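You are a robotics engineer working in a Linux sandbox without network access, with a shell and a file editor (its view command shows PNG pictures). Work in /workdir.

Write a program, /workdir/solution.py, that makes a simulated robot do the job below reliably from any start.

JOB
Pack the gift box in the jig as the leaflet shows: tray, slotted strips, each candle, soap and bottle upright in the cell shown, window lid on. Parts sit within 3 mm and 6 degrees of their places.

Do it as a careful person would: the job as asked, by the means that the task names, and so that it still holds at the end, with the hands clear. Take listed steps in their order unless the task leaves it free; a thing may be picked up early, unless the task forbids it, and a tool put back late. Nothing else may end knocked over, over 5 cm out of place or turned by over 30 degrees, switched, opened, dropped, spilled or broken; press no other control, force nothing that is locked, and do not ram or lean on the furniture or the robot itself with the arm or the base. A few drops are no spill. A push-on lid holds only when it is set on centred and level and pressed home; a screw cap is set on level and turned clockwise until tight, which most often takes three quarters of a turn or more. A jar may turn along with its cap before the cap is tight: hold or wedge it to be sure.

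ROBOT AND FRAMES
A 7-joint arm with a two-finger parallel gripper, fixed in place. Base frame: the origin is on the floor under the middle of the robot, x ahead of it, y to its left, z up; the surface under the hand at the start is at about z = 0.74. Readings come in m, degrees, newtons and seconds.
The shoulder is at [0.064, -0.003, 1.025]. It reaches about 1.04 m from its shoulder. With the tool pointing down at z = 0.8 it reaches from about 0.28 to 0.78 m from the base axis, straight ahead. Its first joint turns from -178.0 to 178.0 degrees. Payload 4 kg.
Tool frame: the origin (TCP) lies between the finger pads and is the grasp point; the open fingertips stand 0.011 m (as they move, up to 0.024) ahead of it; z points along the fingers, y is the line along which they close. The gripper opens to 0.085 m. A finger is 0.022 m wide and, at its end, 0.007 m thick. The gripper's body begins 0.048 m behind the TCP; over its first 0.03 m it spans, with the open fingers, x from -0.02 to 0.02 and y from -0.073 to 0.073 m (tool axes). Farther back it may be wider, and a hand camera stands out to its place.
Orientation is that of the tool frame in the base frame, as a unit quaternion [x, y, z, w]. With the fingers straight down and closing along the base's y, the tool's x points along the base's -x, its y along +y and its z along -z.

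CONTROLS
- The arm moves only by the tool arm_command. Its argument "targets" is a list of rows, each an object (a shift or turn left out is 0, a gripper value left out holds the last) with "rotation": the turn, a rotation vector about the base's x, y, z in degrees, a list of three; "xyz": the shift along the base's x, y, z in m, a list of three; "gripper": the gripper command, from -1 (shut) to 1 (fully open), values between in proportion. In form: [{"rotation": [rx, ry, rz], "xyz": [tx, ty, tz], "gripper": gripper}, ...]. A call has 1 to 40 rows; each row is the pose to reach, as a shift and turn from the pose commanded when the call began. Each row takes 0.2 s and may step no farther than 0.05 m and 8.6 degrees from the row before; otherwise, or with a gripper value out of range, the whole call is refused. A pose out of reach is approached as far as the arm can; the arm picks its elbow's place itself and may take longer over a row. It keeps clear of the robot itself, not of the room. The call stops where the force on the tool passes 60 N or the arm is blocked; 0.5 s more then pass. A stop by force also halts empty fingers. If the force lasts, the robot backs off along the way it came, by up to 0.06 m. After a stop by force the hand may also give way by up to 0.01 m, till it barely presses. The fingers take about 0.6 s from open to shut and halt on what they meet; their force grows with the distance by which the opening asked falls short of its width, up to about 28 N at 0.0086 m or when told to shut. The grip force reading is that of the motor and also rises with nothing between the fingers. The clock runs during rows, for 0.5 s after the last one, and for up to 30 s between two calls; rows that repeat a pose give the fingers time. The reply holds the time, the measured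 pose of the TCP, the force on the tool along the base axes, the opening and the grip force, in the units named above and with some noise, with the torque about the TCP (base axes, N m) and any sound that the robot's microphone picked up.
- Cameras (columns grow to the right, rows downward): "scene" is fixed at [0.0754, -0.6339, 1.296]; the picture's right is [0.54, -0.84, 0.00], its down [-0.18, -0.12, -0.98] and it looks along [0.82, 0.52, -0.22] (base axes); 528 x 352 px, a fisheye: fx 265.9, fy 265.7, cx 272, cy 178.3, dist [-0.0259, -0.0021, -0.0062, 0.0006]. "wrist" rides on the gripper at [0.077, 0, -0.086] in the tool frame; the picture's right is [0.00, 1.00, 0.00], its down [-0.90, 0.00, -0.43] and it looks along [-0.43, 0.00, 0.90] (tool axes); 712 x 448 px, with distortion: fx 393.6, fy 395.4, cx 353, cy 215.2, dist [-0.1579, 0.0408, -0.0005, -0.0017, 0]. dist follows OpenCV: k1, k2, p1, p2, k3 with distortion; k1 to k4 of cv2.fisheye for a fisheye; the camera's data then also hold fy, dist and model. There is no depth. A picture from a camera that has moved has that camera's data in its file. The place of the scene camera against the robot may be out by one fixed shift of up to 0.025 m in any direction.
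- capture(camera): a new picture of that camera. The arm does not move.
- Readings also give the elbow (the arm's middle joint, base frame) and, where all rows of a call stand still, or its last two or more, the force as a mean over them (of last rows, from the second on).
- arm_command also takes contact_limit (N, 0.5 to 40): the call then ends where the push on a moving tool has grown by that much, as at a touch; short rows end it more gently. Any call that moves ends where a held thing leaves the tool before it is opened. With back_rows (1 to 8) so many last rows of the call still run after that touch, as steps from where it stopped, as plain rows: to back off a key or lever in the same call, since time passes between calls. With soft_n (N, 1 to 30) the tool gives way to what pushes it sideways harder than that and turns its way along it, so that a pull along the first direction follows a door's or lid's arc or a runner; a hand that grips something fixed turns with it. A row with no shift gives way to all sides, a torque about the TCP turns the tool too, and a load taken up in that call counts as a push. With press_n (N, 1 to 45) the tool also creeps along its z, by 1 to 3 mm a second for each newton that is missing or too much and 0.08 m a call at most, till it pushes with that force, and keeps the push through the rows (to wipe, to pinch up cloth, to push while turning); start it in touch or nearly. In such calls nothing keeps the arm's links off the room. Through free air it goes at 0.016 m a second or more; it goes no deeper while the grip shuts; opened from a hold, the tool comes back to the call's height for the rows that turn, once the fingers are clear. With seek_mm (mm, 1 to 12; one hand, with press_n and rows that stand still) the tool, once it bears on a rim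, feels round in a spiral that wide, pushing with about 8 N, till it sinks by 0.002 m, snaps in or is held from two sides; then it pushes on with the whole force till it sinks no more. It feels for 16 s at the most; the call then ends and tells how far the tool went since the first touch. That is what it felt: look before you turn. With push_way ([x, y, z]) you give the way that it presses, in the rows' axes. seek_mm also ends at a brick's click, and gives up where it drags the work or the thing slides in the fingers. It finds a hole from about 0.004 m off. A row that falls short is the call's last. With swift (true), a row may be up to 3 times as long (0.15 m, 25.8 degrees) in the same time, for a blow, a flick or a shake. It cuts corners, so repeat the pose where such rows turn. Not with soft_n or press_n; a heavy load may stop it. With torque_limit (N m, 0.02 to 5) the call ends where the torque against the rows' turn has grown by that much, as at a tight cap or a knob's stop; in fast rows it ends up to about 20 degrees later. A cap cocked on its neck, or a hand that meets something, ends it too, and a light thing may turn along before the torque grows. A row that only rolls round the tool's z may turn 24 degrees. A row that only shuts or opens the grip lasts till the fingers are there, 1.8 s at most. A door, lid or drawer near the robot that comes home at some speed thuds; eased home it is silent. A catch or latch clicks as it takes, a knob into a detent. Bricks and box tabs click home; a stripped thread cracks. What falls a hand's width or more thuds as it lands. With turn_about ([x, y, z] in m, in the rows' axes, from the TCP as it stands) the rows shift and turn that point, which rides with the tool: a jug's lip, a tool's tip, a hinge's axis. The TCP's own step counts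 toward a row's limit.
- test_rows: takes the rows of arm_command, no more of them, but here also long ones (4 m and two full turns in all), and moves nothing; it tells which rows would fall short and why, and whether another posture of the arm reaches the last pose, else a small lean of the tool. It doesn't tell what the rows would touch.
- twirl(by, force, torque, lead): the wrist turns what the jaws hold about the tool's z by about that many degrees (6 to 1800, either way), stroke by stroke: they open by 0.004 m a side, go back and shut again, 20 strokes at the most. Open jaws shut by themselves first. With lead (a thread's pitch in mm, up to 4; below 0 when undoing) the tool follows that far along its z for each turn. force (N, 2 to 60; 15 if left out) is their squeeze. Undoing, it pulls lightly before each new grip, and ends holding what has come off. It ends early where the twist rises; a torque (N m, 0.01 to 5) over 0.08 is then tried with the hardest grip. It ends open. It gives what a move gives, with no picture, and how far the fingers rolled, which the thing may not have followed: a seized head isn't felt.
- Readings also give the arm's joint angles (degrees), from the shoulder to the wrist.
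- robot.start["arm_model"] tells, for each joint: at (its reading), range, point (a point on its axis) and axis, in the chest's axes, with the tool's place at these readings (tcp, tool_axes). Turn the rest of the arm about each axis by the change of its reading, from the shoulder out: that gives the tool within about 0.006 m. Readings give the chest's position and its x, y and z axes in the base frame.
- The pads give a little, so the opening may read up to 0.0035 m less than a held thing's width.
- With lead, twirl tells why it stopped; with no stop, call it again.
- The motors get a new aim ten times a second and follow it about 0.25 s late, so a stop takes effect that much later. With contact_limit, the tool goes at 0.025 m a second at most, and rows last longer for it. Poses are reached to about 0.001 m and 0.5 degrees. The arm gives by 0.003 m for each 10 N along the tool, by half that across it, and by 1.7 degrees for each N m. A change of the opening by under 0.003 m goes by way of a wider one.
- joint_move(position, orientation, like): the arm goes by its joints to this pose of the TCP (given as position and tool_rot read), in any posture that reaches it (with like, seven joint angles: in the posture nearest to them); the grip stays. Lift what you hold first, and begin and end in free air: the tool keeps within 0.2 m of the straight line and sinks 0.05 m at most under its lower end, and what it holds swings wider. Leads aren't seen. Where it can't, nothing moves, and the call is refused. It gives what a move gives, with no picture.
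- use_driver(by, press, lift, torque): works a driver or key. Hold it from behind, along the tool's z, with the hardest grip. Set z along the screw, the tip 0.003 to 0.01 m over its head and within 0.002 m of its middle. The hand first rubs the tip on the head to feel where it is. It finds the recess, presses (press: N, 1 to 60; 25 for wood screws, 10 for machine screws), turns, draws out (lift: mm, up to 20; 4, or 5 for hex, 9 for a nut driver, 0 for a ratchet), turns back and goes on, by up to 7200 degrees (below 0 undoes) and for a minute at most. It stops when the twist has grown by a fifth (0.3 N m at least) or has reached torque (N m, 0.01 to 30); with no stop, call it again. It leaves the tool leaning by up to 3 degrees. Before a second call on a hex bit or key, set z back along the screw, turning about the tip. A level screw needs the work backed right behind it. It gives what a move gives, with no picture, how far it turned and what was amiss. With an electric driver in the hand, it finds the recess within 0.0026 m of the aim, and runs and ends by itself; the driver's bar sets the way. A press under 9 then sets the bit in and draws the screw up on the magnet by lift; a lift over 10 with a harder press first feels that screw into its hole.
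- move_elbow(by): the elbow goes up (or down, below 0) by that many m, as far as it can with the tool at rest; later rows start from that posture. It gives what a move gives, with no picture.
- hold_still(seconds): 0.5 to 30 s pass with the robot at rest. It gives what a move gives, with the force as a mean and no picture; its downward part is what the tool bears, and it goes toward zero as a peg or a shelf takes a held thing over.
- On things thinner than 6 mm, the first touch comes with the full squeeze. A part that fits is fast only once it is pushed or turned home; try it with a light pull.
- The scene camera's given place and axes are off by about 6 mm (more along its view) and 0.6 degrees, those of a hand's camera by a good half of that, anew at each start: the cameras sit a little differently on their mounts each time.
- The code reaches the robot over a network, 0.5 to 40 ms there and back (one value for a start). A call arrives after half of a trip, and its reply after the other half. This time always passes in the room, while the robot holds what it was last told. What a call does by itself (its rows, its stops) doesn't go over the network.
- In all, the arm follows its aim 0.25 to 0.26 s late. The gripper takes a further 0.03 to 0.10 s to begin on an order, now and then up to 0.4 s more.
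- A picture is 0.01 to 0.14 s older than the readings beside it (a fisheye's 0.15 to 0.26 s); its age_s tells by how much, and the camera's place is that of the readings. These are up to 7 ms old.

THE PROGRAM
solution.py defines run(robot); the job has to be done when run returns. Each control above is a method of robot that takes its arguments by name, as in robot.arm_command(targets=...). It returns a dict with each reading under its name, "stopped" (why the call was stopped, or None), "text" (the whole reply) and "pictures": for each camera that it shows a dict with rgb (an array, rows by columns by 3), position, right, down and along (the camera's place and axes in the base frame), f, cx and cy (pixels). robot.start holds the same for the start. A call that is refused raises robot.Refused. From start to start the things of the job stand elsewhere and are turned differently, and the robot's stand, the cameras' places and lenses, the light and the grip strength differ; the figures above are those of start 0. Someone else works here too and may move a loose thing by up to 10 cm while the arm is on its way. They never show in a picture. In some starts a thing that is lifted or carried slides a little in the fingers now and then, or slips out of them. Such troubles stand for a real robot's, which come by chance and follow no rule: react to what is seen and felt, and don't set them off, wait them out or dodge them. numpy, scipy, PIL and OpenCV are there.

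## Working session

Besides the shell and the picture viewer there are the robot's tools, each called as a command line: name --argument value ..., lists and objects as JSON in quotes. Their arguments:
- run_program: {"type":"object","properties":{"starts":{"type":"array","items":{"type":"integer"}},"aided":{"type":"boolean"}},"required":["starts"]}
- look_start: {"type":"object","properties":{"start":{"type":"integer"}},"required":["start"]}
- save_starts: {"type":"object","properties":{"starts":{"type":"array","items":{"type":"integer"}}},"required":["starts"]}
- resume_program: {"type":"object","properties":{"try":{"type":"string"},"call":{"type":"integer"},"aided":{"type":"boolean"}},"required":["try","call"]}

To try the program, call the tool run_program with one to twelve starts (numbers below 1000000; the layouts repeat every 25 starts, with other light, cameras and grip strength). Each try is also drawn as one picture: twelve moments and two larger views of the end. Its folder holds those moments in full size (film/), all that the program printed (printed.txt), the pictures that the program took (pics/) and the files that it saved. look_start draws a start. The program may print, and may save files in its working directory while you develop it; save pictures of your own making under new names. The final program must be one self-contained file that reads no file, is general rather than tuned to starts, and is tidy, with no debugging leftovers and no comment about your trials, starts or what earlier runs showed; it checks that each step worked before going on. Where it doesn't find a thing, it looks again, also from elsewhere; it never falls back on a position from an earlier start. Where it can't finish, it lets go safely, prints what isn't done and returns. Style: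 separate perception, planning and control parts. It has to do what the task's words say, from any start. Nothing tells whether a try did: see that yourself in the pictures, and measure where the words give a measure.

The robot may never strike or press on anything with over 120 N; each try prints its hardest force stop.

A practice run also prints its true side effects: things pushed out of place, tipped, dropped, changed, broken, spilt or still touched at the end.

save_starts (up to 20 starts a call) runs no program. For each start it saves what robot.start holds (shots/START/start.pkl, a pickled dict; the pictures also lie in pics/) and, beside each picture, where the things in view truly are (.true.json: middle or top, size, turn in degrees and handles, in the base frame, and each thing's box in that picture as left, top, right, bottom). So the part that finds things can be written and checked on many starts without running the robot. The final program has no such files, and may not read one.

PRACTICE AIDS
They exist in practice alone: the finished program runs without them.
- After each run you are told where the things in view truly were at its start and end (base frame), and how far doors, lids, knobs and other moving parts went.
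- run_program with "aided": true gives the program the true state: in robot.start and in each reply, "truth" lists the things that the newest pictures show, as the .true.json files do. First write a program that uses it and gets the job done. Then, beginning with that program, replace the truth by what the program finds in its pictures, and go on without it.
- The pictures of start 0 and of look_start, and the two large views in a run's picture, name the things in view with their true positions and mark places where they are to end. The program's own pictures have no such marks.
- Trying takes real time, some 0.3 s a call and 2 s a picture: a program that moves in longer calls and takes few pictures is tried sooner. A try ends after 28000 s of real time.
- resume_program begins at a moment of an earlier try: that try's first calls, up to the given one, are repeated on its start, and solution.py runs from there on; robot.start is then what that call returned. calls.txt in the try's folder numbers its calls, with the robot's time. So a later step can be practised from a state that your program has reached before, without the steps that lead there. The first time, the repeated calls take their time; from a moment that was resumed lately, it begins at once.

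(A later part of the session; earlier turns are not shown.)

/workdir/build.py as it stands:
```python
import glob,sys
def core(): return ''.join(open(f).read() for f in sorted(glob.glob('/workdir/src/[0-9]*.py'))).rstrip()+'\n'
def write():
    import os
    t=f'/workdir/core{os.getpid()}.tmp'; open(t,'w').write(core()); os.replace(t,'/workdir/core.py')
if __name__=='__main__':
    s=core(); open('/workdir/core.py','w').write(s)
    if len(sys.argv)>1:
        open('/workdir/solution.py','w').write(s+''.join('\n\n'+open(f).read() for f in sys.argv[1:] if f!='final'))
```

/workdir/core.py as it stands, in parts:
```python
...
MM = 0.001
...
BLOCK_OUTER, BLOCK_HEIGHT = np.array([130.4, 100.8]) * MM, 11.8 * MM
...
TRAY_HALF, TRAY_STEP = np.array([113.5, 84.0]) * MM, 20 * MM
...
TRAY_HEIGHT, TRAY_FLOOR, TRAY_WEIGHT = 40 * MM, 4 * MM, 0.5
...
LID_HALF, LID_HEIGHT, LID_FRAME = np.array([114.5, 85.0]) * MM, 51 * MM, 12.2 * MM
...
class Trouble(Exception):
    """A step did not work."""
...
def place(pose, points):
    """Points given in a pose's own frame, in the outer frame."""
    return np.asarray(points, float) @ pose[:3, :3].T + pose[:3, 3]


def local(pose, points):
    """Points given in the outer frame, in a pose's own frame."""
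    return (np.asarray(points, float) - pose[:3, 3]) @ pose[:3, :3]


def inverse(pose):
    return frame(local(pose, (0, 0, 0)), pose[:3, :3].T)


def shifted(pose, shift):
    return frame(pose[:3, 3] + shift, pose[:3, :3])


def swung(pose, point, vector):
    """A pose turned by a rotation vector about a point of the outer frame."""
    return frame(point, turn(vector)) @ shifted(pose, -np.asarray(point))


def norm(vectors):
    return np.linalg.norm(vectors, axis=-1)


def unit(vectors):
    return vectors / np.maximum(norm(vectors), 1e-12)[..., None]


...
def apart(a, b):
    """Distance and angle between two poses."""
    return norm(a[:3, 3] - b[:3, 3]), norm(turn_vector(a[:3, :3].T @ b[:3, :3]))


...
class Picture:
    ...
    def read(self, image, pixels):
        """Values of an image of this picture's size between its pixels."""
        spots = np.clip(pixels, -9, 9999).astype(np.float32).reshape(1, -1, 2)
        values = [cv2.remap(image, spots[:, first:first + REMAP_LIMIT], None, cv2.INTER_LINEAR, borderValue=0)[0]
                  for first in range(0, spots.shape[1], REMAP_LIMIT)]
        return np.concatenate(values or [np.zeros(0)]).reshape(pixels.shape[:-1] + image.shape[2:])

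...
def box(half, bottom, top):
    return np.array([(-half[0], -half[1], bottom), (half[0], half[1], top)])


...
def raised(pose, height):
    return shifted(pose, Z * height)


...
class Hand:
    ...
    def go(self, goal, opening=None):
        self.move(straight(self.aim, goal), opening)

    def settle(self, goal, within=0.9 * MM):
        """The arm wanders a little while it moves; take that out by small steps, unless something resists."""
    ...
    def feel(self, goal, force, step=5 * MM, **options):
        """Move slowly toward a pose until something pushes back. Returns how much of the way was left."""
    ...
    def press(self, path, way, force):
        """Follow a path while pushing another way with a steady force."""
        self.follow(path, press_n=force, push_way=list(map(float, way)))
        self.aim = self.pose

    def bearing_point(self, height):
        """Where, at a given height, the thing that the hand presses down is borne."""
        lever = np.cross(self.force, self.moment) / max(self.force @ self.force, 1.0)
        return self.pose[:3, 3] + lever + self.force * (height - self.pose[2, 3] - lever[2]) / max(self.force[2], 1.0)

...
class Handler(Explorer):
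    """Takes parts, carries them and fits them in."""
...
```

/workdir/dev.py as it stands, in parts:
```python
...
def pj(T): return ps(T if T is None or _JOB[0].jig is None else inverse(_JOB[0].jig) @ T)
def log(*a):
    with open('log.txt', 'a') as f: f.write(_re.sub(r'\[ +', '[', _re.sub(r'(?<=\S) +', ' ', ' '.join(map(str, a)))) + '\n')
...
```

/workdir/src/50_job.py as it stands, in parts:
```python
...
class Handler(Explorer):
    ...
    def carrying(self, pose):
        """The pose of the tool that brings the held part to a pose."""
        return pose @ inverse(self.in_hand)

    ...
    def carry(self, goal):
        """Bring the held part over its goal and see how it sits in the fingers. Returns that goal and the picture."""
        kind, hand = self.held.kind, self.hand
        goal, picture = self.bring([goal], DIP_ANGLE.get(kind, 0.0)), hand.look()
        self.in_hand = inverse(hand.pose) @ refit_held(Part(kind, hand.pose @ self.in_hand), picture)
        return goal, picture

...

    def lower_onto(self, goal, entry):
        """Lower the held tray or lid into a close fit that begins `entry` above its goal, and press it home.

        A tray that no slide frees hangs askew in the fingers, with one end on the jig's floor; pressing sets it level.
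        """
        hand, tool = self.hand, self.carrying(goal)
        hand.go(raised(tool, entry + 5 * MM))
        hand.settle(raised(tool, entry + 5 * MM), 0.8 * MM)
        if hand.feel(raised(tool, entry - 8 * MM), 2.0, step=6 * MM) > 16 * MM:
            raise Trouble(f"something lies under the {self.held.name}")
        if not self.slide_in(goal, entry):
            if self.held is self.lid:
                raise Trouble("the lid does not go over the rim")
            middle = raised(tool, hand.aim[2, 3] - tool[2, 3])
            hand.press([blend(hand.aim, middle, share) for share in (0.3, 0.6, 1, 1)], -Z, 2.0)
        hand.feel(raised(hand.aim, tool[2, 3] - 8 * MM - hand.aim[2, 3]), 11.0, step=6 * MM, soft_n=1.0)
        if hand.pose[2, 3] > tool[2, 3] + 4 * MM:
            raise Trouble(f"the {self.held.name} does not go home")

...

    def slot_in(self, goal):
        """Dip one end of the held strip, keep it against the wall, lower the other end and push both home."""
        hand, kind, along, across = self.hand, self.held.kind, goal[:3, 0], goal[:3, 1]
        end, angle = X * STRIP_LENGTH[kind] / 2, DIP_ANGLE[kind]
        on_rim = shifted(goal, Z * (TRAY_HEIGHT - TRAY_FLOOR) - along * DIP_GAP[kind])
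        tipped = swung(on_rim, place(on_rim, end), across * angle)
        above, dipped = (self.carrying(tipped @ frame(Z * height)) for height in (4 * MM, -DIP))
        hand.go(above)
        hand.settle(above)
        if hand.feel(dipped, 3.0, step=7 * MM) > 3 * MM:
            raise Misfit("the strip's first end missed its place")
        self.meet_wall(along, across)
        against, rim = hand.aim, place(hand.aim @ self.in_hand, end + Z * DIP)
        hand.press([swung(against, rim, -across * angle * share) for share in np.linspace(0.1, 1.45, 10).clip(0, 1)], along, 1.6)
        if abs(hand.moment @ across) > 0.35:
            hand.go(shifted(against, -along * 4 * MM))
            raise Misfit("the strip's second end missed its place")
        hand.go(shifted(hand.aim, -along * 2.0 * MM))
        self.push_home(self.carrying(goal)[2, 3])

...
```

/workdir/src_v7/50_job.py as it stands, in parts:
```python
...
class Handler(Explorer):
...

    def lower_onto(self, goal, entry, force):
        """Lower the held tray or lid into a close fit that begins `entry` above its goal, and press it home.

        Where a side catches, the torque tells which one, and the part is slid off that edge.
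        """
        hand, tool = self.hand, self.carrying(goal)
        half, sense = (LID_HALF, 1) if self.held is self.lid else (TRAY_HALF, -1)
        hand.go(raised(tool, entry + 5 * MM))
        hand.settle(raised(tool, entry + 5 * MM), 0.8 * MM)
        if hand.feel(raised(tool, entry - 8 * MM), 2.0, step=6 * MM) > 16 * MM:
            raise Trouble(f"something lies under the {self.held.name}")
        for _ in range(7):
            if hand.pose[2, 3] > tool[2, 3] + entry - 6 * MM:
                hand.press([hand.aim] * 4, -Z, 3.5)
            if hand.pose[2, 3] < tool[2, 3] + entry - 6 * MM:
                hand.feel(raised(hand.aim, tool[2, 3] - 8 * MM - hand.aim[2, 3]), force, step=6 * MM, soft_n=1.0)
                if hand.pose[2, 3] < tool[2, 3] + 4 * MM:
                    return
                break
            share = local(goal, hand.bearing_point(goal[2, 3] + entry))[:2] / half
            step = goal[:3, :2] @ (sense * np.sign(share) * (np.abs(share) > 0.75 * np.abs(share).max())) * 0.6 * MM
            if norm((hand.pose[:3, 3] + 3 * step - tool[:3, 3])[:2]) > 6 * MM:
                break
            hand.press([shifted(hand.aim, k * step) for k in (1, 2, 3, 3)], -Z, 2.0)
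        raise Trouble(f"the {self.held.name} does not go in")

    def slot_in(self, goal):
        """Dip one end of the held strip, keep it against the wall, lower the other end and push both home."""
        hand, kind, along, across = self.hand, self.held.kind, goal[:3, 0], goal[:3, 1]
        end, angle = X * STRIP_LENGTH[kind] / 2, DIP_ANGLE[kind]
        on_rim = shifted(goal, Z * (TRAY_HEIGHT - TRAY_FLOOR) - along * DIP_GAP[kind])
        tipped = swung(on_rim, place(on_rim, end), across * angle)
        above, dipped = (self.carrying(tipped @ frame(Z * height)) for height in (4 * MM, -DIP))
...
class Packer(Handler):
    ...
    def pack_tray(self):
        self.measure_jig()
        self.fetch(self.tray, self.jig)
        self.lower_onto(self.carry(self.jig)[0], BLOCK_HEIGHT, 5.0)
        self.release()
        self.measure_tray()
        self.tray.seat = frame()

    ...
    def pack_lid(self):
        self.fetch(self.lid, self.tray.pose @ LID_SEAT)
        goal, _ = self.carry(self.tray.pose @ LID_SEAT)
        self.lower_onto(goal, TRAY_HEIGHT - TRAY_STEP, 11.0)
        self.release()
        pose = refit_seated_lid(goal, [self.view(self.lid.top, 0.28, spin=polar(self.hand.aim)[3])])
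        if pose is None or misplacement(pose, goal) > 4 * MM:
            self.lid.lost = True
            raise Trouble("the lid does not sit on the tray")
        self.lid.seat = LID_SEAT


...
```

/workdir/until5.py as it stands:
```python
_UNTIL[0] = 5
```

run_program --starts '[150,161,119,121]' --aided true

```text
start 150: the program ran to its end; ended at 79 s after 48 calls; force stops 0; side effects: none; picture: runs/067_start150/film.png
truly, at the start (base frame, m): kraft tray middle [0.694, -0.23, 0.766], turned -82.0 degrees; long strip middle [0.505, 0.478, 0.762], turned -92.0 degrees; long strip middle [0.538, 0.477, 0.762], turned -92.0 degrees; short strip middle [0.407, 0.482, 0.762], turned -92.0 degrees; short strip middle [0.44, 0.481, 0.762], turned -92.0 degrees; short strip middle [0.472, 0.48, 0.762], turned -92.0 degrees; green candle middle [0.552, -0.036, 0.77], turned 55.0 degrees; oil bottle middle [0.39, -0.304, 0.776], turned -119.0 degrees; pink soap middle [0.499, -0.154, 0.773], turned 57.0 degrees; green candle middle [0.518, -0.381, 0.766], turned -50.0 degrees; oil bottle middle [0.454, -0.22, 0.776], turned -3.0 degrees; pink soap middle [0.398, 0.216, 0.767], turned 58.0 degrees; green candle middle [0.361, -0.231, 0.769], turned -121.0 degrees; oil bottle middle [0.403, -0.378, 0.77], turned 72.0 degrees; pink soap middle [0.738, -0.001, 0.759], turned 179.0 degrees; green candle middle [0.408, -0.152, 0.772], turned -90.0 degrees
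truly, at the end (base frame, m): kraft tray middle [0.579, 0.138, 0.774], turned -90.0 degrees; long strip middle [0.505, 0.478, 0.762], turned -92.0 degrees; long strip middle [0.538, 0.477, 0.762], turned -92.0 degrees; short strip middle [0.407, 0.482, 0.762], turned -92.0 degrees; short strip middle [0.44, 0.481, 0.762], turned -92.0 degrees; short strip middle [0.472, 0.48, 0.762], turned -92.0 degrees; green candle middle [0.552, -0.036, 0.77], turned 55.0 degrees; oil bottle middle [0.39, -0.304, 0.776], turned -119.0 degrees; pink soap middle [0.499, -0.154, 0.773], turned 57.0 degrees; green candle middle [0.518, -0.381, 0.766], turned -50.0 degrees; oil bottle middle [0.454, -0.22, 0.776], turned -3.0 degrees; pink soap middle [0.398, 0.216, 0.767], turned 58.0 degrees; green candle middle [0.361, -0.231, 0.769], turned -121.0 degrees; pink soap middle [0.738, -0.001, 0.759], turned 179.0 degrees; green candle middle [0.408, -0.152, 0.772], turned -90.0 degrees; oil bottle middle [0.403, 0.009, 0.77], turned -40.0 degrees

start 161: the program ran to its end; ended at 145 s after 94 calls; force stops 0; side effects: none; picture: runs/067_start161/film.png
truly, at the start (base frame, m): kraft tray middle [0.692, -0.156, 0.766], turned 77.0 degrees; long strip middle [0.502, 0.558, 0.762], turned -90.0 degrees; long strip middle [0.535, 0.558, 0.762], turned -90.0 degrees; short strip middle [0.403, 0.558, 0.762], turned -90.0 degrees; short strip middle [0.436, 0.558, 0.762], turned -90.0 degrees; short strip middle [0.469, 0.558, 0.762], turned -90.0 degrees; green candle middle [0.364, 0.006, 0.769], turned 165.0 degrees; oil bottle middle [0.537, 0.026, 0.776], turned -154.0 degrees; pink soap middle [0.532, -0.122, 0.773], turned -90.0 degrees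; green candle middle [0.468, -0.06, 0.772], turned -161.0 degrees; oil bottle middle [0.387, 0.141, 0.77], turned -162.0 degrees; pink soap middle [0.694, 0.051, 0.773], turned -146.0 degrees; green candle middle [0.381, -0.13, 0.772], turned -78.0 degrees; oil bottle middle [0.391, -0.261, 0.77], turned -99.0 degrees; pink soap middle [0.42, 0.264, 0.767], turned 122.0 degrees; green candle middle [0.456, 0.002, 0.772], turned 10.0 degrees
truly, at the end (base frame, m): kraft tray middle [0.579, 0.239, 0.774], turned 90.0 degrees; long strip middle [0.502, 0.558, 0.762], turned -90.0 degrees; long strip middle [0.535, 0.558, 0.762], turned -90.0 degrees; short strip middle [0.403, 0.558, 0.762], turned -90.0 degrees; short strip middle [0.436, 0.558, 0.762], turned -90.0 degrees; short strip middle [0.469, 0.558, 0.762], turned -90.0 degrees; green candle middle [0.364, 0.006, 0.769], turned 165.0 degrees; oil bottle middle [0.537, 0.026, 0.776], turned -154.0 degrees; pink soap middle [0.532, -0.122, 0.773], turned -90.0 degrees; green candle middle [0.468, -0.06, 0.772], turned -161.0 degrees; oil bottle middle [0.387, 0.141, 0.77], turned -162.0 degrees; pink soap middle [0.694, 0.051, 0.773], turned -146.0 degrees; green candle middle [0.381, -0.13, 0.772], turned -78.0 degrees; oil bottle middle [0.391, -0.261, 0.77], turned -99.0 degrees; pink soap middle [0.42, 0.264, 0.767], turned 122.0 degrees; green candle middle [0.456, 0.002, 0.772], turned 10.0 degrees

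start 119: the program ran to its end; ended at 120 s after 69 calls; force stops 0; side effects: none; picture: runs/067_start119/film.png
truly, at the start (base frame, m): kraft tray middle [0.76, 0.37, 0.766], turned -132.0 degrees; long strip middle [0.11, 0.676, 0.762], turned -47.0 degrees; long strip middle [0.134, 0.698, 0.762], turned -47.0 degrees; short strip middle [0.038, 0.608, 0.762], turned -47.0 degrees; short strip middle [0.062, 0.63, 0.762], turned -47.0 degrees; short strip middle [0.086, 0.653, 0.762], turned -47.0 degrees; green candle middle [0.435, 0.175, 0.772], turned -69.0 degrees; oil bottle middle [0.527, 0.234, 0.776], turned -128.0 degrees; pink soap middle [0.687, 0.049, 0.767], turned 68.0 degrees; green candle middle [0.363, 0.253, 0.766], turned 55.0 degrees; oil bottle middle [0.646, 0.44, 0.776], turned 126.0 degrees; pink soap middle [0.327, 0.326, 0.767], turned 36.0 degrees; green candle middle [0.488, 0.12, 0.772], turned -78.0 degrees; oil bottle middle [0.588, 0.099, 0.776], turned -111.0 degrees; pink soap middle [0.25, 0.384, 0.767], turned -91.0 degrees; green candle middle [0.741, 0.129, 0.766], turned -91.0 degrees
truly, at the end (base frame, m): kraft tray middle [0.383, 0.506, 0.774], turned -45.0 degrees; long strip middle [0.11, 0.676, 0.762], turned -47.0 degrees; long strip middle [0.134, 0.698, 0.762], turned -47.0 degrees; short strip middle [0.038, 0.608, 0.762], turned -47.0 degrees; short strip middle [0.062, 0.63, 0.762], turned -47.0 degrees; short strip middle [0.086, 0.653, 0.762], turned -47.0 degrees; green candle middle [0.435, 0.175, 0.772], turned -69.0 degrees; pink soap middle [0.687, 0.049, 0.767], turned 68.0 degrees; green candle middle [0.363, 0.253, 0.766], turned 55.0 degrees; oil bottle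 middle [0.646, 0.44, 0.776], turned 126.0 degrees; pink soap middle [0.327, 0.326, 0.767], turned 36.0 degrees; pink soap middle [0.25, 0.384, 0.767], turned -91.0 degrees; green candle middle [0.741, 0.129, 0.766], turned -91.0 degrees; pink soap middle [0.677, 0.183, 0.773], turned 120.0 degrees; window lid middle [0.195, 0.854, 0.785], turned 146.0 degrees; packing jig middle [0.382, 0.506, 0.753], turned -45.0 degrees

start 121: the program ran to its end; ended at 79 s after 52 calls; force stops 0; side effects: none; picture: runs/067_start121/film.png
truly, at the start (base frame, m): kraft tray middle [0.731, 0.276, 0.766], turned -29.0 degrees; long strip middle [0.078, 0.6, 0.762], turned -45.0 degrees; long strip middle [0.101, 0.624, 0.762], turned -45.0 degrees; short strip middle [0.008, 0.53, 0.762], turned -45.0 degrees; short strip middle [0.032, 0.554, 0.762], turned -45.0 degrees; short strip middle [0.055, 0.577, 0.762], turned -45.0 degrees; green candle middle [0.523, 0.161, 0.772], turned -72.0 degrees; oil bottle middle [0.253, 0.211, 0.77], turned 114.0 degrees; pink soap middle [0.525, -0.046, 0.773], turned 140.0 degrees; green candle middle [0.666, -0.009, 0.766], turned 104.0 degrees; oil bottle middle [0.32, 0.141, 0.77], turned -160.0 degrees; pink soap middle [0.582, 0.113, 0.773], turned -14.0 degrees; green candle middle [0.564, 0.012, 0.772], turned 154.0 degrees; oil bottle middle [0.583, -0.101, 0.77], turned 88.0 degrees; pink soap middle [0.124, 0.385, 0.767], turned -115.0 degrees; green candle middle [0.431, 0.075, 0.772], turned -45.0 degrees
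truly, at the end (base frame, m): kraft tray middle [0.346, 0.401, 0.774], turned -45.0 degrees; long strip middle [0.078, 0.6, 0.762], turned -45.0 degrees; long strip middle [0.101, 0.624, 0.762], turned -45.0 degrees; short strip middle [0.008, 0.53, 0.762], turned -45.0 degrees; short strip middle [0.032, 0.554, 0.762], turned -45.0 degrees; short strip middle [0.055, 0.577, 0.762], turned -45.0 degrees; green candle middle [0.523, 0.161, 0.772], turned -72.0 degrees; oil bottle middle [0.253, 0.211, 0.77], turned 114.0 degrees; pink soap middle [0.525, -0.046, 0.773], turned 140.0 degrees; green candle middle [0.666, -0.009, 0.766], turned 104.0 degrees; oil bottle middle [0.32, 0.141, 0.77], turned -160.0 degrees; pink soap middle [0.582, 0.113, 0.773], turned -14.0 degrees; green candle middle [0.564, 0.012, 0.772], turned 154.0 degrees; oil bottle middle [0.583, -0.101, 0.77], turned 88.0 degrees; pink soap middle [0.124, 0.385, 0.767], turned -115.0 degrees; green candle middle [0.431, 0.075, 0.772], turned -45.0 degrees
```

```bash
cd /workdir && for s in 150 161 119 121; do echo == $s; grep "lower_onto\|TROUBLE\|refit_jig\|refit tray" runs/067_start$s/log.txt | sed 's/pack_tray>//; s/ e\[[^]]*\] [0-9.]*//' | cut -c1-150 | head -32; done
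```

```text
== 150
    refit_jig jig [0.1 -0.1 0. ] yaw -0.04 lean [-0.01 0.01] moved [0.1 -0.1 0. ] [-0. 0. -0.] 1.00/108
    refit tray [368. 116. -8.4] yaw 8.33 lean [0.03 0.08] moved [-0. -0.2 -0.9] [-0.2 0.4 0.1] 0.97/101 0.98/117 0.96/215 0.96/215
#41 t72 lower_onto n3 p[42.2 -78.9 63.8] F[-0.3 0.1 1. ] M[-0.08 0.02 0. ] w2.8 
#42 t73 lower_onto>feel n3 p[41.8 -79.5 50.4] F[0.1 0.5 0.6] M[-0.09 0.01 -0.03] w2.8 
#43 t74 lower_onto>feel n2 p[41.4 -79.4 46.9] F[-0.1 0.3 -0.4] M[0.03 0.07 -0.06] w2.8 STOP row 2: touch 
    refit_jig jig [-0.2 -0. 0. ] yaw 0.01 lean [-0. 0.] moved [-0.2 -0. 0. ] [-0. 0. 0.] 0.87/80
    refit tray [-0.5 0.8 0.4] yaw -0.10 lean [0.22 -0.16] moved [-0.5 0.8 0.4] [0.2 -0.2 -0.1] 0.16/14 0.99/162 0.71/177 0.71/177
== 161
    refit_jig jig [0.2 -0. 0. ] yaw -0.04 lean [-0. -0.] moved [0.2 -0. 0. ] [-0. -0. -0.] 1.00/113
    refit tray [393. 115.3 -8.3] yaw 166.97 lean [0.25 -0.42] moved [0.5 -0.3 -0.8] [0.1 0. -0.1] 0.92/102 0.84/102 0.88/204 0.85/196
#45 t75 lower_onto n3 p[-43. -78.7 62.6] F[-0.2 -0.9 0.4] M[0.01 0.03 -0. ] w2.7 
#46 t76 lower_onto>settle n1 p[-43. -78.7 63.1] F[-0.1 0.1 0.4] M[0.02 -0. 0.03] w2.7 
#47 t76 lower_onto>settle n1 p[-42.7 -79.6 64.2] F[0.3 0.1 0.7] M[0.03 0.05 0.02] w2.7 
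#48 t78 lower_onto>feel n3 p[-42.7 -79.1 54.3] F[0.8 0.5 1. ] M[0.05 0.03 -0. ] w2.7 STOP row 3: touch 
#49 t79 lower_onto>slide_in>press n4 p[-42.5 -79.3 53.2] F[-0.1 0.4 -2.8] M[0.01 -0.47 -0. ] w2.7 
#50 t80 lower_onto>slide_in>press n4 p[-43.7 -78.9 53.2] F[-2. -2.3 -1.7] M[0.06 -0.27 0.06] w2.7 
#51 t82 lower_onto>slide_in>press n4 p[-43.8 -78.9 53.2] F[-2.2 -2.8 -2.4] M[0.07 -0.3 0.03] w2.7 
#52 t83 lower_onto>slide_in>press n4 p[-44.1 -78.5 53.4] F[-1.6 -4.4 -2.7] M[0.07 -0.3 0.07] w2.7 
#53 t84 lower_onto>slide_in>press n4 p[-44.1 -78.6 53.3] F[-3.1 -3.3 -3.6] M[0.11 -0.26 0.07] w2.7 
#54 t86 lower_onto>press n4 p[-44. -78.6 53.4] F[-0. -3.7 -1.2] M[0.07 -0.29 0.09] w2.7 
#55 t87 lower_onto>feel n3 p[-44.2 -78.8 53.4] F[-0.5 -1.4 -1.3] M[-0.05 0.04 0.01] w2.7 STOP row 3: touch 
TROUBLE the tray does not go home | lower_onto
    refit_jig jig [-0.9 0.4 -0. ] yaw 0.01 lean [0. 0.] moved [-0.9 0.4 -0. ] [0. 0. 0.] 1.00/103
    refit tray [393.1 113.8 -7.9] yaw 166.74 lean [0.37 -0.41] moved [0.3 0.2 0.4] [-0.7 0.2 -0.1] 0.99/109 0.92/113 0.95/216 0.95/216
#84 t136 lower_onto n3 p[-43.9 -80.9 63.1] F[0.4 -0.3 1. ] M[0.04 0.03 0.02] w3.0 
#85 t137 lower_onto>settle n1 p[-44. -78.4 63.3] F[0.4 0.6 0.3] M[0.01 0.02 -0.01] w3.0 
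#86 t138 lower_onto>settle n1 p[-43.6 -80.4 63.8] F[0.3 -0.5 0.7] M[0.04 0.01 -0.02] w3.0 
#87 t138 lower_onto>settle n1 p[-43.5 -80.1 62.9] F[0.2 -0.5 0.7] M[0.04 0.03 0.01] w3.0 
#88 t139 lower_onto>settle n1 p[-43.8 -79.1 62.6] F[-0.3 -0.4 0.7] M[0.03 0.01 -0.03] w3.0 
#89 t140 lower_onto>feel n3 p[-43.7 -80. 50.1] F[0.8 -0.1 1. ] M[0.06 0.04 -0.01] w3.0 
#90 t142 lower_onto>feel n2 p[-44. -79.1 44.9] F[-0.2 0.4 -0.9] M[0.04 -0.06 -0.02] w3.0 STOP row 2: touch 
    refit_jig jig [0.8 0.1 0. ] yaw -0.10 lean [-0. -0.] moved [0.8 0.1 0. ] [-0. -0. -0.1] 1.00/102
    refit tray [-0.7 0.4 -0.3] yaw 0.16 lean [0.28 -0.21] moved [-0.7 0.4 -0.3] [0.3 -0.2 0.2] 0.00/0 0.94/151 0.62/151 0.62/151
== 119
    refit_jig jig [0. -0.1 0. ] yaw -0.04 lean [-0. 0.] moved [0. -0.1 0. ] [-0. 0. -0.] 1.00/117
    refit tray [364.2 171.4 -7.9] yaw 93.14 lean [0.03 -0.87] moved [-0.3 -0.2 -0.8] [-0.3 0.2 -0.1] 0.96/81 0.94/89 0.87/157 0.94/170
TROUBLE a move ended early (stopped in row 8: the held thing left the tool; the commanded pose is now the measured one) | carry>bring>travel>travel
    refit_jig jig [-0.4 0.2 0. ] yaw 0.02 lean [0. -0.] moved [-0.4 0.2 0. ] [0. -0. 0.] 1.00/97
    refit tray [354.9 171.2 -8.3] yaw 95.73 lean [0.06 -0.99] moved [0.7 -0.3 0.5] [-1. -0.1 -0. ] 0.93/78 0.94/90 0.88/158 0.87/156
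#62 t113 lower_onto n3 p[-37.9 -78.5 64.7] F[-0.1 -0.4 0.2] M[0.06 0. 0.01] w2.6 
#63 t114 lower_onto>settle n1 p[-39.2 -79.8 65.5] F[-0.4 0.3 0.8] M[-0.02 -0.02 -0.02] w2.6 
#64 t115 lower_onto>feel n3 p[-39.5 -79.3 51.5] F[0.3 -0.2 0.7] M[0.07 0. -0.03] w2.6 
#65 t116 lower_onto>feel n2 p[-39.4 -78.8 47.4] F[0.4 0.1 -1.1] M[0.01 -0.13 -0.04] w2.6 STOP row 2: touch 
    refit_jig jig [0.4 -0.1 -0. ] yaw 0.01 lean [-0. 0.] moved [0.4 -0.1 -0. ] [-0. 0. 0.] 1.00/97
    refit tray [0.8 0.6 -0.2] yaw 0.00 lean [0.19 -0.02] moved [0.8 0.6 -0.2] [0.2 -0. 0. ] 0.00/0 0.94/155 0.62/155 0.62/155
== 121
    refit_jig jig [-0.6 -0.3 -0. ] yaw -0.06 lean [-0.01 0. ] moved [-0.6 -0.3 -0. ] [-0. 0. -0.1] 1.00/108
    refit tray [361.2 182.5 -9.3] yaw 15.86 lean [-1.89 0.23] moved [0.5 1.5 -2.3] [1.3 0.3 0.3] 0.98/90 0.98/104 0.94/187 0.94/188
#42 t69 lower_onto n3 p[42.2 -77.4 64.3] F[0.1 -0.1 0.9] M[0.01 0.01 -0.04] w2.9 
#43 t70 lower_onto>settle n1 p[42.2 -78.7 65.5] F[-0.8 0.1 0.3] M[-0.04 0.04 0.01] w2.9 
#44 t70 lower_onto>settle n1 p[42.1 -79. 65.1] F[-0.4 -0.2 -0.8] M[-0.04 0.03 -0.01] w2.9 
#45 t72 lower_onto>feel n3 p[41. -79. 54.2] F[-0.8 -0.4 0.1] M[-0.04 0.01 0. ] w2.9 STOP row 3: touch 
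#46 t73 lower_onto>slide_in>press n4 p[41.1 -79. 52.4] F[1.7 2.7 -1.4] M[0.09 -0.08 0.07] w2.9 
#47 t74 lower_onto>feel n3 p[42.2 -79.9 47.8] F[1.5 -0.7 -2.2] M[0. -0.06 -0.06] w2.9 STOP row 3: touch 
    refit_jig jig [0.5 -0.1 0. ] yaw 0.00 lean [-0. -0.] moved [0.5 -0.1 0. ] [-0. -0. 0.] 0.86/82
    refit tray [-1.4 0.6 -0.2] yaw -0.12 lean [0.48 0.06] moved [-1.4 0.6 -0.2] [0.5 0.1 -0.1] 0.20/17 0.93/150 0.68/165 0.68/165
```

```bash
cd /workdir && grep -n "^def box" -A4 src/*.py && cp src_v7/50_job.py src/50_job.py && python3 - <<'E'
p='src/50_job.py'; s=open(p).read()
a=s.index('    def lower_onto(self'); b=s.index('    def slot_in(self')
new='''    def lower_onto(self, goal, entry, force):
        """Lower the held tray or lid into a close fit that begins `entry` above its goal. Returns whether it went home.

        Where a side catches, the torque tells which one, and the part is slid off that edge.
        """
        hand, tool = self.hand, self.carrying(goal)
        half, sense, slides = (LID_HALF, 1, 6) if self.held is self.lid else (TRAY_HALF, -1, 2)
        hand.go(raised(tool, entry + 5 * MM))
        hand.settle(raised(tool, entry + 5 * MM), 0.8 * MM)
        if hand.feel(raised(tool, entry - 8 * MM), 2.0, step=6 * MM) > 16 * MM:
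            raise Trouble(f"something lies under the {self.held.name}")
        for slides_left in range(slides, -1, -1):
            if hand.pose[2, 3] > tool[2, 3] + entry - 6 * MM:
                hand.press([hand.aim] * 4, -Z, 3.5)
            if hand.pose[2, 3] < tool[2, 3] + entry - 6 * MM:
                hand.feel(raised(hand.aim, tool[2, 3] - 8 * MM - hand.aim[2, 3]), force, step=6 * MM, soft_n=1.0)
                return hand.pose[2, 3] < tool[2, 3] + 4 * MM
            share = local(goal, hand.bearing_point(goal[2, 3] + entry))[:2] / half
            step = goal[:3, :2] @ (sense * np.sign(share) * (np.abs(share) > 0.75 * np.abs(share).max())) * 0.6 * MM
            if not slides_left or norm((hand.pose[:3, 3] + 3 * step - tool[:3, 3])[:2]) > 6 * MM:
                return False
            hand.press([shifted(hand.aim, k * step) for k in (1, 2, 3, 3)], -Z, 2.0)

    def allow_for_sag(self, floor):
        """The held tray bears on a floor too soon, which tells how far its free end has sagged in the fingers."""
        tool, pose = self.hand.pose, self.hand.pose @ self.in_hand
        along = unit(np.cross(tool[:3, 1], Z))
        end = max(place(pose, box(TRAY_HALF, 0, 0)), key=lambda corner: abs((corner - tool[:3, 3]) @ along))
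        sag = np.degrees((end[2] - floor) / ((end - tool[:3, 3]) @ along))
        self.in_hand = inverse(tool) @ swung(pose, tool[:3, 3], np.cross(Z, along) * sag)

'''
s=s[:a]+new+s[b:]
old='''        self.lower_onto(self.carry(self.jig)[0], BLOCK_HEIGHT, 5.0)
'''
assert old in s
s=s.replace(old,'''        goal, _ = self.carry(self.jig)
        if not self.lower_onto(goal, BLOCK_HEIGHT, 5.0):
            self.allow_for_sag(goal[2, 3])
            if not self.lower_onto(goal, BLOCK_HEIGHT, 5.0):
                raise Trouble("the tray does not go into the jig")
''')
old='''        self.lower_onto(goal, TRAY_HEIGHT - TRAY_STEP, 11.0)
'''
assert old in s
s=s.replace(old,'''        if not self.lower_onto(goal, TRAY_HEIGHT - TRAY_STEP, 11.0):
            raise Trouble("the lid does not go on")
''')
open(p,'w').write(s)
E
python3 build.py dev.py until5.py
```

```text
src/10_picture.py:180:def box(half, bottom, top):
src/10_picture.py-181-    return np.array([(-half[0], -half[1], bottom), (half[0], half[1], top)])
src/10_picture.py-182-
src/10_picture.py-183-
src/10_picture.py-184-def crosses(corners, eye, points, beyond=False):
```

run_program --starts '[150,161,121]' --aided true

```text
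start 150: the program ran to its end; ended at 83 s after 52 calls; force stops 0; side effects: none; picture: runs/068_start150/film.png
truly, at the start (base frame, m): kraft tray middle [0.694, -0.23, 0.766], turned -82.0 degrees; long strip middle [0.505, 0.478, 0.762], turned -92.0 degrees; long strip middle [0.538, 0.477, 0.762], turned -92.0 degrees; short strip middle [0.407, 0.482, 0.762], turned -92.0 degrees; short strip middle [0.44, 0.481, 0.762], turned -92.0 degrees; short strip middle [0.472, 0.48, 0.762], turned -92.0 degrees; green candle middle [0.552, -0.036, 0.77], turned 55.0 degrees; oil bottle middle [0.39, -0.304, 0.776], turned -119.0 degrees; pink soap middle [0.499, -0.154, 0.773], turned 57.0 degrees; green candle middle [0.518, -0.381, 0.766], turned -50.0 degrees; oil bottle middle [0.454, -0.22, 0.776], turned -3.0 degrees; pink soap middle [0.398, 0.216, 0.767], turned 58.0 degrees; green candle middle [0.361, -0.231, 0.769], turned -121.0 degrees; oil bottle middle [0.403, -0.378, 0.77], turned 72.0 degrees; pink soap middle [0.738, -0.001, 0.759], turned 179.0 degrees; green candle middle [0.408, -0.152, 0.772], turned -90.0 degrees
truly, at the end (base frame, m): kraft tray middle [0.579, 0.138, 0.774], turned -90.0 degrees; long strip middle [0.505, 0.478, 0.762], turned -92.0 degrees; long strip middle [0.538, 0.477, 0.762], turned -92.0 degrees; short strip middle [0.407, 0.482, 0.762], turned -92.0 degrees; short strip middle [0.44, 0.481, 0.762], turned -92.0 degrees; short strip middle [0.472, 0.48, 0.762], turned -92.0 degrees; green candle middle [0.552, -0.036, 0.77], turned 55.0 degrees; oil bottle middle [0.39, -0.304, 0.776], turned -119.0 degrees; pink soap middle [0.499, -0.154, 0.773], turned 57.0 degrees; green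 candle middle [0.518, -0.381, 0.766], turned -50.0 degrees; oil bottle middle [0.454, -0.22, 0.776], turned -3.0 degrees; pink soap middle [0.398, 0.216, 0.767], turned 58.0 degrees; green candle middle [0.361, -0.231, 0.769], turned -121.0 degrees; pink soap middle [0.738, -0.001, 0.759], turned 179.0 degrees; green candle middle [0.408, -0.152, 0.772], turned -90.0 degrees; oil bottle middle [0.403, 0.009, 0.77], turned -40.0 degrees

start 161: the program ran to its end; ended at 79 s after 49 calls; force stops 0; side effects: none; picture: runs/068_start161/film.png
truly, at the start (base frame, m): kraft tray middle [0.692, -0.156, 0.766], turned 77.0 degrees; long strip middle [0.502, 0.558, 0.762], turned -90.0 degrees; long strip middle [0.535, 0.558, 0.762], turned -90.0 degrees; short strip middle [0.403, 0.558, 0.762], turned -90.0 degrees; short strip middle [0.436, 0.558, 0.762], turned -90.0 degrees; short strip middle [0.469, 0.558, 0.762], turned -90.0 degrees; green candle middle [0.364, 0.006, 0.769], turned 165.0 degrees; oil bottle middle [0.537, 0.026, 0.776], turned -154.0 degrees; pink soap middle [0.532, -0.122, 0.773], turned -90.0 degrees; green candle middle [0.468, -0.06, 0.772], turned -161.0 degrees; oil bottle middle [0.387, 0.141, 0.77], turned -162.0 degrees; pink soap middle [0.694, 0.051, 0.773], turned -146.0 degrees; green candle middle [0.381, -0.13, 0.772], turned -78.0 degrees; oil bottle middle [0.391, -0.261, 0.77], turned -99.0 degrees; pink soap middle [0.42, 0.264, 0.767], turned 122.0 degrees; green candle middle [0.456, 0.002, 0.772], turned 10.0 degrees
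truly, at the end (base frame, m): kraft tray middle [0.577, 0.238, 0.774], turned 90.0 degrees; long strip middle [0.502, 0.558, 0.762], turned -90.0 degrees; long strip middle [0.535, 0.558, 0.762], turned -90.0 degrees; short strip middle [0.403, 0.558, 0.762], turned -90.0 degrees; short strip middle [0.436, 0.558, 0.762], turned -90.0 degrees; short strip middle [0.469, 0.558, 0.762], turned -90.0 degrees; green candle middle [0.364, 0.006, 0.769], turned 165.0 degrees; oil bottle middle [0.537, 0.026, 0.776], turned -154.0 degrees; pink soap middle [0.532, -0.122, 0.773], turned -90.0 degrees; green candle middle [0.468, -0.06, 0.772], turned -161.0 degrees; oil bottle middle [0.387, 0.141, 0.77], turned -162.0 degrees; pink soap middle [0.694, 0.051, 0.773], turned -146.0 degrees; green candle middle [0.381, -0.13, 0.772], turned -78.0 degrees; oil bottle middle [0.391, -0.261, 0.77], turned -99.0 degrees; pink soap middle [0.42, 0.264, 0.767], turned 122.0 degrees; green candle middle [0.456, 0.002, 0.772], turned 10.0 degrees

start 121: the program ran to its end; ended at 80 s after 49 calls; force stops 0; side effects: none; picture: runs/068_start121/film.png
truly, at the start (base frame, m): kraft tray middle [0.731, 0.276, 0.766], turned -29.0 degrees; long strip middle [0.078, 0.6, 0.762], turned -45.0 degrees; long strip middle [0.101, 0.624, 0.762], turned -45.0 degrees; short strip middle [0.008, 0.53, 0.762], turned -45.0 degrees; short strip middle [0.032, 0.554, 0.762], turned -45.0 degrees; short strip middle [0.055, 0.577, 0.762], turned -45.0 degrees; green candle middle [0.523, 0.161, 0.772], turned -72.0 degrees; oil bottle middle [0.253, 0.211, 0.77], turned 114.0 degrees; pink soap middle [0.525, -0.046, 0.773], turned 140.0 degrees; green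 candle middle [0.666, -0.009, 0.766], turned 104.0 degrees; oil bottle middle [0.32, 0.141, 0.77], turned -160.0 degrees; pink soap middle [0.582, 0.113, 0.773], turned -14.0 degrees; green candle middle [0.564, 0.012, 0.772], turned 154.0 degrees; oil bottle middle [0.583, -0.101, 0.77], turned 88.0 degrees; pink soap middle [0.124, 0.385, 0.767], turned -115.0 degrees; green candle middle [0.431, 0.075, 0.772], turned -45.0 degrees
truly, at the end (base frame, m): kraft tray middle [0.346, 0.401, 0.774], turned -45.0 degrees; long strip middle [0.078, 0.6, 0.762], turned -45.0 degrees; long strip middle [0.101, 0.624, 0.762], turned -45.0 degrees; short strip middle [0.008, 0.53, 0.762], turned -45.0 degrees; short strip middle [0.032, 0.554, 0.762], turned -45.0 degrees; short strip middle [0.055, 0.577, 0.762], turned -45.0 degrees; green candle middle [0.523, 0.161, 0.772], turned -72.0 degrees; oil bottle middle [0.253, 0.211, 0.77], turned 114.0 degrees; pink soap middle [0.525, -0.046, 0.773], turned 140.0 degrees; green candle middle [0.666, -0.009, 0.766], turned 104.0 degrees; oil bottle middle [0.32, 0.141, 0.77], turned -160.0 degrees; pink soap middle [0.582, 0.113, 0.773], turned -14.0 degrees; green candle middle [0.564, 0.012, 0.772], turned 154.0 degrees; oil bottle middle [0.583, -0.101, 0.77], turned 88.0 degrees; pink soap middle [0.124, 0.385, 0.767], turned -115.0 degrees; green candle middle [0.431, 0.075, 0.772], turned -45.0 degrees
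```

```bash
cd /workdir && cat > sagtest.py <<'E'
_carry0 = Handler.carry
def _carry(self, goal):
    r = _carry0(self, goal)
    if self.held is self.tray:
        a = {0: 2.5, 1: 4.0, 2: 5.5, 3: 7.0}[int(self.hand.robot.start['pictures']['wrist']['rgb'].sum()) % 4]
        tool, pose = self.hand.pose, self.hand.pose @ self.in_hand
        along = unit(np.cross(tool[:3, 1], Z)); along *= np.sign(along @ (pose[:3, 3] - tool[:3, 3]))
        self.in_hand = inverse(tool) @ swung(pose, tool[:3, 3], np.cross(Z, along) * -a); log('INJECT', a, pj(tool @ self.in_hand))
    return r
Handler.carry = _carry
_sag0 = Handler.allow_for_sag
def _sag(self, floor):
    b = self.in_hand; _sag0(self, floor); log('SAG', apart(b, self.in_hand))
Handler.allow_for_sag = _sag
E
python3 build.py dev.py until5.py sagtest.py
```

```text
(no output)
```

run_program --starts '[150,154,161,119,102]' --aided true

```text
start 150: the program ran to its end; ended at 89 s after 58 calls; force stops 0; side effects: none; picture: runs/069_start150/film.png
truly, at the start (base frame, m): kraft tray middle [0.694, -0.23, 0.766], turned -82.0 degrees; long strip middle [0.505, 0.478, 0.762], turned -92.0 degrees; long strip middle [0.538, 0.477, 0.762], turned -92.0 degrees; short strip middle [0.407, 0.482, 0.762], turned -92.0 degrees; short strip middle [0.44, 0.481, 0.762], turned -92.0 degrees; short strip middle [0.472, 0.48, 0.762], turned -92.0 degrees; green candle middle [0.552, -0.036, 0.77], turned 55.0 degrees; oil bottle middle [0.39, -0.304, 0.776], turned -119.0 degrees; pink soap middle [0.499, -0.154, 0.773], turned 57.0 degrees; green candle middle [0.518, -0.381, 0.766], turned -50.0 degrees; oil bottle middle [0.454, -0.22, 0.776], turned -3.0 degrees; pink soap middle [0.398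, 0.216, 0.767], turned 58.0 degrees; green candle middle [0.361, -0.231, 0.769], turned -121.0 degrees; oil bottle middle [0.403, -0.378, 0.77], turned 72.0 degrees; pink soap middle [0.738, -0.001, 0.759], turned 179.0 degrees; green candle middle [0.408, -0.152, 0.772], turned -90.0 degrees
truly, at the end (base frame, m): kraft tray middle [0.579, 0.139, 0.774], turned -90.0 degrees; long strip middle [0.505, 0.478, 0.762], turned -92.0 degrees; long strip middle [0.538, 0.477, 0.762], turned -92.0 degrees; short strip middle [0.407, 0.482, 0.762], turned -92.0 degrees; short strip middle [0.44, 0.481, 0.762], turned -92.0 degrees; short strip middle [0.472, 0.48, 0.762], turned -92.0 degrees; green candle middle [0.552, -0.036, 0.77], turned 55.0 degrees; oil bottle middle [0.39, -0.304, 0.776], turned -119.0 degrees; pink soap middle [0.499, -0.154, 0.773], turned 57.0 degrees; green candle middle [0.518, -0.381, 0.766], turned -50.0 degrees; oil bottle middle [0.454, -0.22, 0.776], turned -3.0 degrees; pink soap middle [0.398, 0.216, 0.767], turned 58.0 degrees; green candle middle [0.361, -0.231, 0.769], turned -121.0 degrees; pink soap middle [0.738, -0.001, 0.759], turned 179.0 degrees; green candle middle [0.408, -0.152, 0.772], turned -90.0 degrees; oil bottle middle [0.403, 0.009, 0.77], turned -40.0 degrees

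start 154: the program ran to its end; ended at 94 s after 57 calls; force stops 0; side effects: none; picture: runs/069_start154/film.png
truly, at the start (base frame, m): kraft tray middle [0.708, 0.371, 0.766], turned -132.0 degrees; long strip middle [0.078, 0.639, 0.762], turned -41.0 degrees; long strip middle [0.1, 0.664, 0.762], turned -41.0 degrees; short strip middle [0.013, 0.565, 0.762], turned -41.0 degrees; short strip middle [0.035, 0.59, 0.762], turned -41.0 degrees; short strip middle [0.056, 0.615, 0.762], turned -41.0 degrees; green candle middle [0.349, 0.233, 0.769], turned 177.0 degrees; oil bottle middle [0.299, 0.288, 0.77], turned -165.0 degrees; pink soap middle [0.646, 0.016, 0.767], turned -123.0 degrees; green candle middle [0.395, 0.163, 0.772], turned -20.0 degrees; oil bottle middle [0.2, 0.289, 0.77], turned 113.0 degrees; pink soap middle [0.572, 0.492, 0.767], turned -159.0 degrees; green candle middle [0.431, 0.091, 0.77], turned -132.0 degrees; oil bottle middle [0.703, 0.148, 0.773], turned -149.0 degrees; pink soap middle [0.21, 0.392, 0.767], turned 179.0 degrees; green candle middle [0.603, -0.028, 0.766], turned -126.0 degrees
truly, at the end (base frame, m): kraft tray middle [0.347, 0.471, 0.774], turned -45.0 degrees; long strip middle [0.078, 0.639, 0.762], turned -41.0 degrees; long strip middle [0.1, 0.664, 0.762], turned -41.0 degrees; short strip middle [0.013, 0.565, 0.762], turned -41.0 degrees; short strip middle [0.035, 0.59, 0.762], turned -41.0 degrees; short strip middle [0.056, 0.615, 0.762], turned -41.0 degrees; green candle middle [0.349, 0.233, 0.769], turned 177.0 degrees; oil bottle middle [0.299, 0.288, 0.77], turned -165.0 degrees; green candle middle [0.395, 0.163, 0.772], turned -20.0 degrees; oil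 bottle middle [0.2, 0.289, 0.77], turned 113.0 degrees; pink soap middle [0.572, 0.492, 0.767], turned -159.0 degrees; green candle middle [0.431, 0.091, 0.77], turned -132.0 degrees; pink soap middle [0.21, 0.392, 0.767], turned 179.0 degrees; green candle middle [0.603, -0.028, 0.766], turned -126.0 degrees; oil bottle middle [0.561, 0.169, 0.776], turned -153.0 degrees; pink soap middle [0.466, 0.262, 0.773], turned 54.0 degrees

start 161: the program ran to its end; ended at 89 s after 59 calls; force stops 0; side effects: none; picture: runs/069_start161/film.png
truly, at the start (base frame, m): kraft tray middle [0.692, -0.156, 0.766], turned 77.0 degrees; long strip middle [0.502, 0.558, 0.762], turned -90.0 degrees; long strip middle [0.535, 0.558, 0.762], turned -90.0 degrees; short strip middle [0.403, 0.558, 0.762], turned -90.0 degrees; short strip middle [0.436, 0.558, 0.762], turned -90.0 degrees; short strip middle [0.469, 0.558, 0.762], turned -90.0 degrees; green candle middle [0.364, 0.006, 0.769], turned 165.0 degrees; oil bottle middle [0.537, 0.026, 0.776], turned -154.0 degrees; pink soap middle [0.532, -0.122, 0.773], turned -90.0 degrees; green candle middle [0.468, -0.06, 0.772], turned -161.0 degrees; oil bottle middle [0.387, 0.141, 0.77], turned -162.0 degrees; pink soap middle [0.694, 0.051, 0.773], turned -146.0 degrees; green candle middle [0.381, -0.13, 0.772], turned -78.0 degrees; oil bottle middle [0.391, -0.261, 0.77], turned -99.0 degrees; pink soap middle [0.42, 0.264, 0.767], turned 122.0 degrees; green candle middle [0.456, 0.002, 0.772], turned 10.0 degrees
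truly, at the end (base frame, m): kraft tray middle [0.578, 0.238, 0.774], turned 90.0 degrees; long strip middle [0.502, 0.558, 0.762], turned -90.0 degrees; long strip middle [0.535, 0.558, 0.762], turned -90.0 degrees; short strip middle [0.403, 0.558, 0.762], turned -90.0 degrees; short strip middle [0.436, 0.558, 0.762], turned -90.0 degrees; short strip middle [0.469, 0.558, 0.762], turned -90.0 degrees; green candle middle [0.364, 0.006, 0.769], turned 165.0 degrees; oil bottle middle [0.537, 0.026, 0.776], turned -154.0 degrees; pink soap middle [0.532, -0.122, 0.773], turned -90.0 degrees; green candle middle [0.468, -0.06, 0.772], turned -161.0 degrees; oil bottle middle [0.387, 0.141, 0.77], turned -162.0 degrees; pink soap middle [0.694, 0.051, 0.773], turned -146.0 degrees; green candle middle [0.381, -0.13, 0.772], turned -78.0 degrees; oil bottle middle [0.391, -0.261, 0.77], turned -99.0 degrees; pink soap middle [0.42, 0.264, 0.767], turned 122.0 degrees; green candle middle [0.456, 0.002, 0.772], turned 10.0 degrees

start 119: the program ran to its end; ended at 92 s after 57 calls; force stops 0; side effects: none; picture: runs/069_start119/film.png
truly, at the start (base frame, m): kraft tray middle [0.76, 0.37, 0.766], turned -132.0 degrees; long strip middle [0.11, 0.676, 0.762], turned -47.0 degrees; long strip middle [0.134, 0.698, 0.762], turned -47.0 degrees; short strip middle [0.038, 0.608, 0.762], turned -47.0 degrees; short strip middle [0.062, 0.63, 0.762], turned -47.0 degrees; short strip middle [0.086, 0.653, 0.762], turned -47.0 degrees; green candle middle [0.435, 0.175, 0.772], turned -69.0 degrees; oil bottle middle [0.527, 0.234, 0.776], turned -128.0 degrees; pink soap middle [0.687, 0.049, 0.767], turned 68.0 degrees; green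 candle middle [0.363, 0.253, 0.766], turned 55.0 degrees; oil bottle middle [0.646, 0.44, 0.776], turned 126.0 degrees; pink soap middle [0.327, 0.326, 0.767], turned 36.0 degrees; green candle middle [0.488, 0.12, 0.772], turned -78.0 degrees; oil bottle middle [0.588, 0.099, 0.776], turned -111.0 degrees; pink soap middle [0.25, 0.384, 0.767], turned -91.0 degrees; green candle middle [0.741, 0.129, 0.766], turned -91.0 degrees
truly, at the end (base frame, m): kraft tray middle [0.382, 0.505, 0.774], turned -45.0 degrees; long strip middle [0.11, 0.676, 0.762], turned -47.0 degrees; long strip middle [0.134, 0.698, 0.762], turned -47.0 degrees; short strip middle [0.038, 0.608, 0.762], turned -47.0 degrees; short strip middle [0.062, 0.63, 0.762], turned -47.0 degrees; short strip middle [0.086, 0.653, 0.762], turned -47.0 degrees; green candle middle [0.435, 0.175, 0.772], turned -69.0 degrees; pink soap middle [0.687, 0.049, 0.767], turned 68.0 degrees; green candle middle [0.363, 0.253, 0.766], turned 55.0 degrees; oil bottle middle [0.646, 0.44, 0.776], turned 126.0 degrees; pink soap middle [0.327, 0.326, 0.767], turned 36.0 degrees; pink soap middle [0.25, 0.384, 0.767], turned -91.0 degrees; green candle middle [0.741, 0.129, 0.766], turned -91.0 degrees; pink soap middle [0.677, 0.183, 0.773], turned 120.0 degrees; window lid middle [0.195, 0.854, 0.785], turned 146.0 degrees; packing jig middle [0.382, 0.506, 0.753], turned -45.0 degrees

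start 102: the program ran to its end; ended at 93 s after 62 calls; force stops 0; side effects: none; picture: runs/069_start102/film.png
truly, at the start (base frame, m): kraft tray middle [0.768, -0.137, 0.766], turned -90.0 degrees; long strip middle [0.603, 0.524, 0.762], turned -93.0 degrees; long strip middle [0.636, 0.523, 0.762], turned -93.0 degrees; short strip middle [0.504, 0.529, 0.762], turned -93.0 degrees; short strip middle [0.537, 0.528, 0.762], turned -93.0 degrees; short strip middle [0.57, 0.526, 0.762], turned -93.0 degrees; green candle middle [0.566, -0.154, 0.772], turned 89.0 degrees; oil bottle middle [0.57, -0.102, 0.776], turned -90.0 degrees; pink soap middle [0.493, 0.074, 0.767], turned 123.0 degrees; green candle middle [0.488, -0.273, 0.772], turned -90.0 degrees; oil bottle middle [0.513, 0.168, 0.77], turned -19.0 degrees; pink soap middle [0.748, -0.324, 0.767], turned 64.0 degrees; green candle middle [0.533, -0.334, 0.766], turned 85.0 degrees; oil bottle middle [0.608, -0.327, 0.77], turned -155.0 degrees; pink soap middle [0.504, 0.013, 0.771], turned -56.0 degrees; green candle middle [0.502, -0.166, 0.772], turned -117.0 degrees
truly, at the end (base frame, m): kraft tray middle [0.679, 0.187, 0.774], turned -90.0 degrees; long strip middle [0.603, 0.524, 0.762], turned -93.0 degrees; long strip middle [0.636, 0.523, 0.762], turned -93.0 degrees; green candle middle [0.566, -0.154, 0.772], turned 89.0 degrees; oil bottle middle [0.57, -0.102, 0.776], turned -90.0 degrees; pink soap middle [0.493, 0.074, 0.767], turned 123.0 degrees; green candle middle [0.488, -0.273, 0.772], turned -90.0 degrees; oil bottle middle [0.513, 0.168, 0.77], turned -19.0 degrees; pink soap middle [0.748, -0.324, 0.767], turned 64.0 degrees; green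 candle middle [0.533, -0.334, 0.766], turned 85.0 degrees; oil bottle middle [0.608, -0.327, 0.77], turned -155.0 degrees; pink soap middle [0.504, 0.013, 0.771], turned -56.0 degrees; green candle middle [0.502, -0.166, 0.772], turned -117.0 degrees; oil bottle middle [0.555, -0.252, 0.776], turned -160.0 degrees; pink soap middle [0.638, -0.111, 0.773], turned 102.0 degrees; window lid middle [0.755, 0.517, 0.787], turned -93.0 degrees
```

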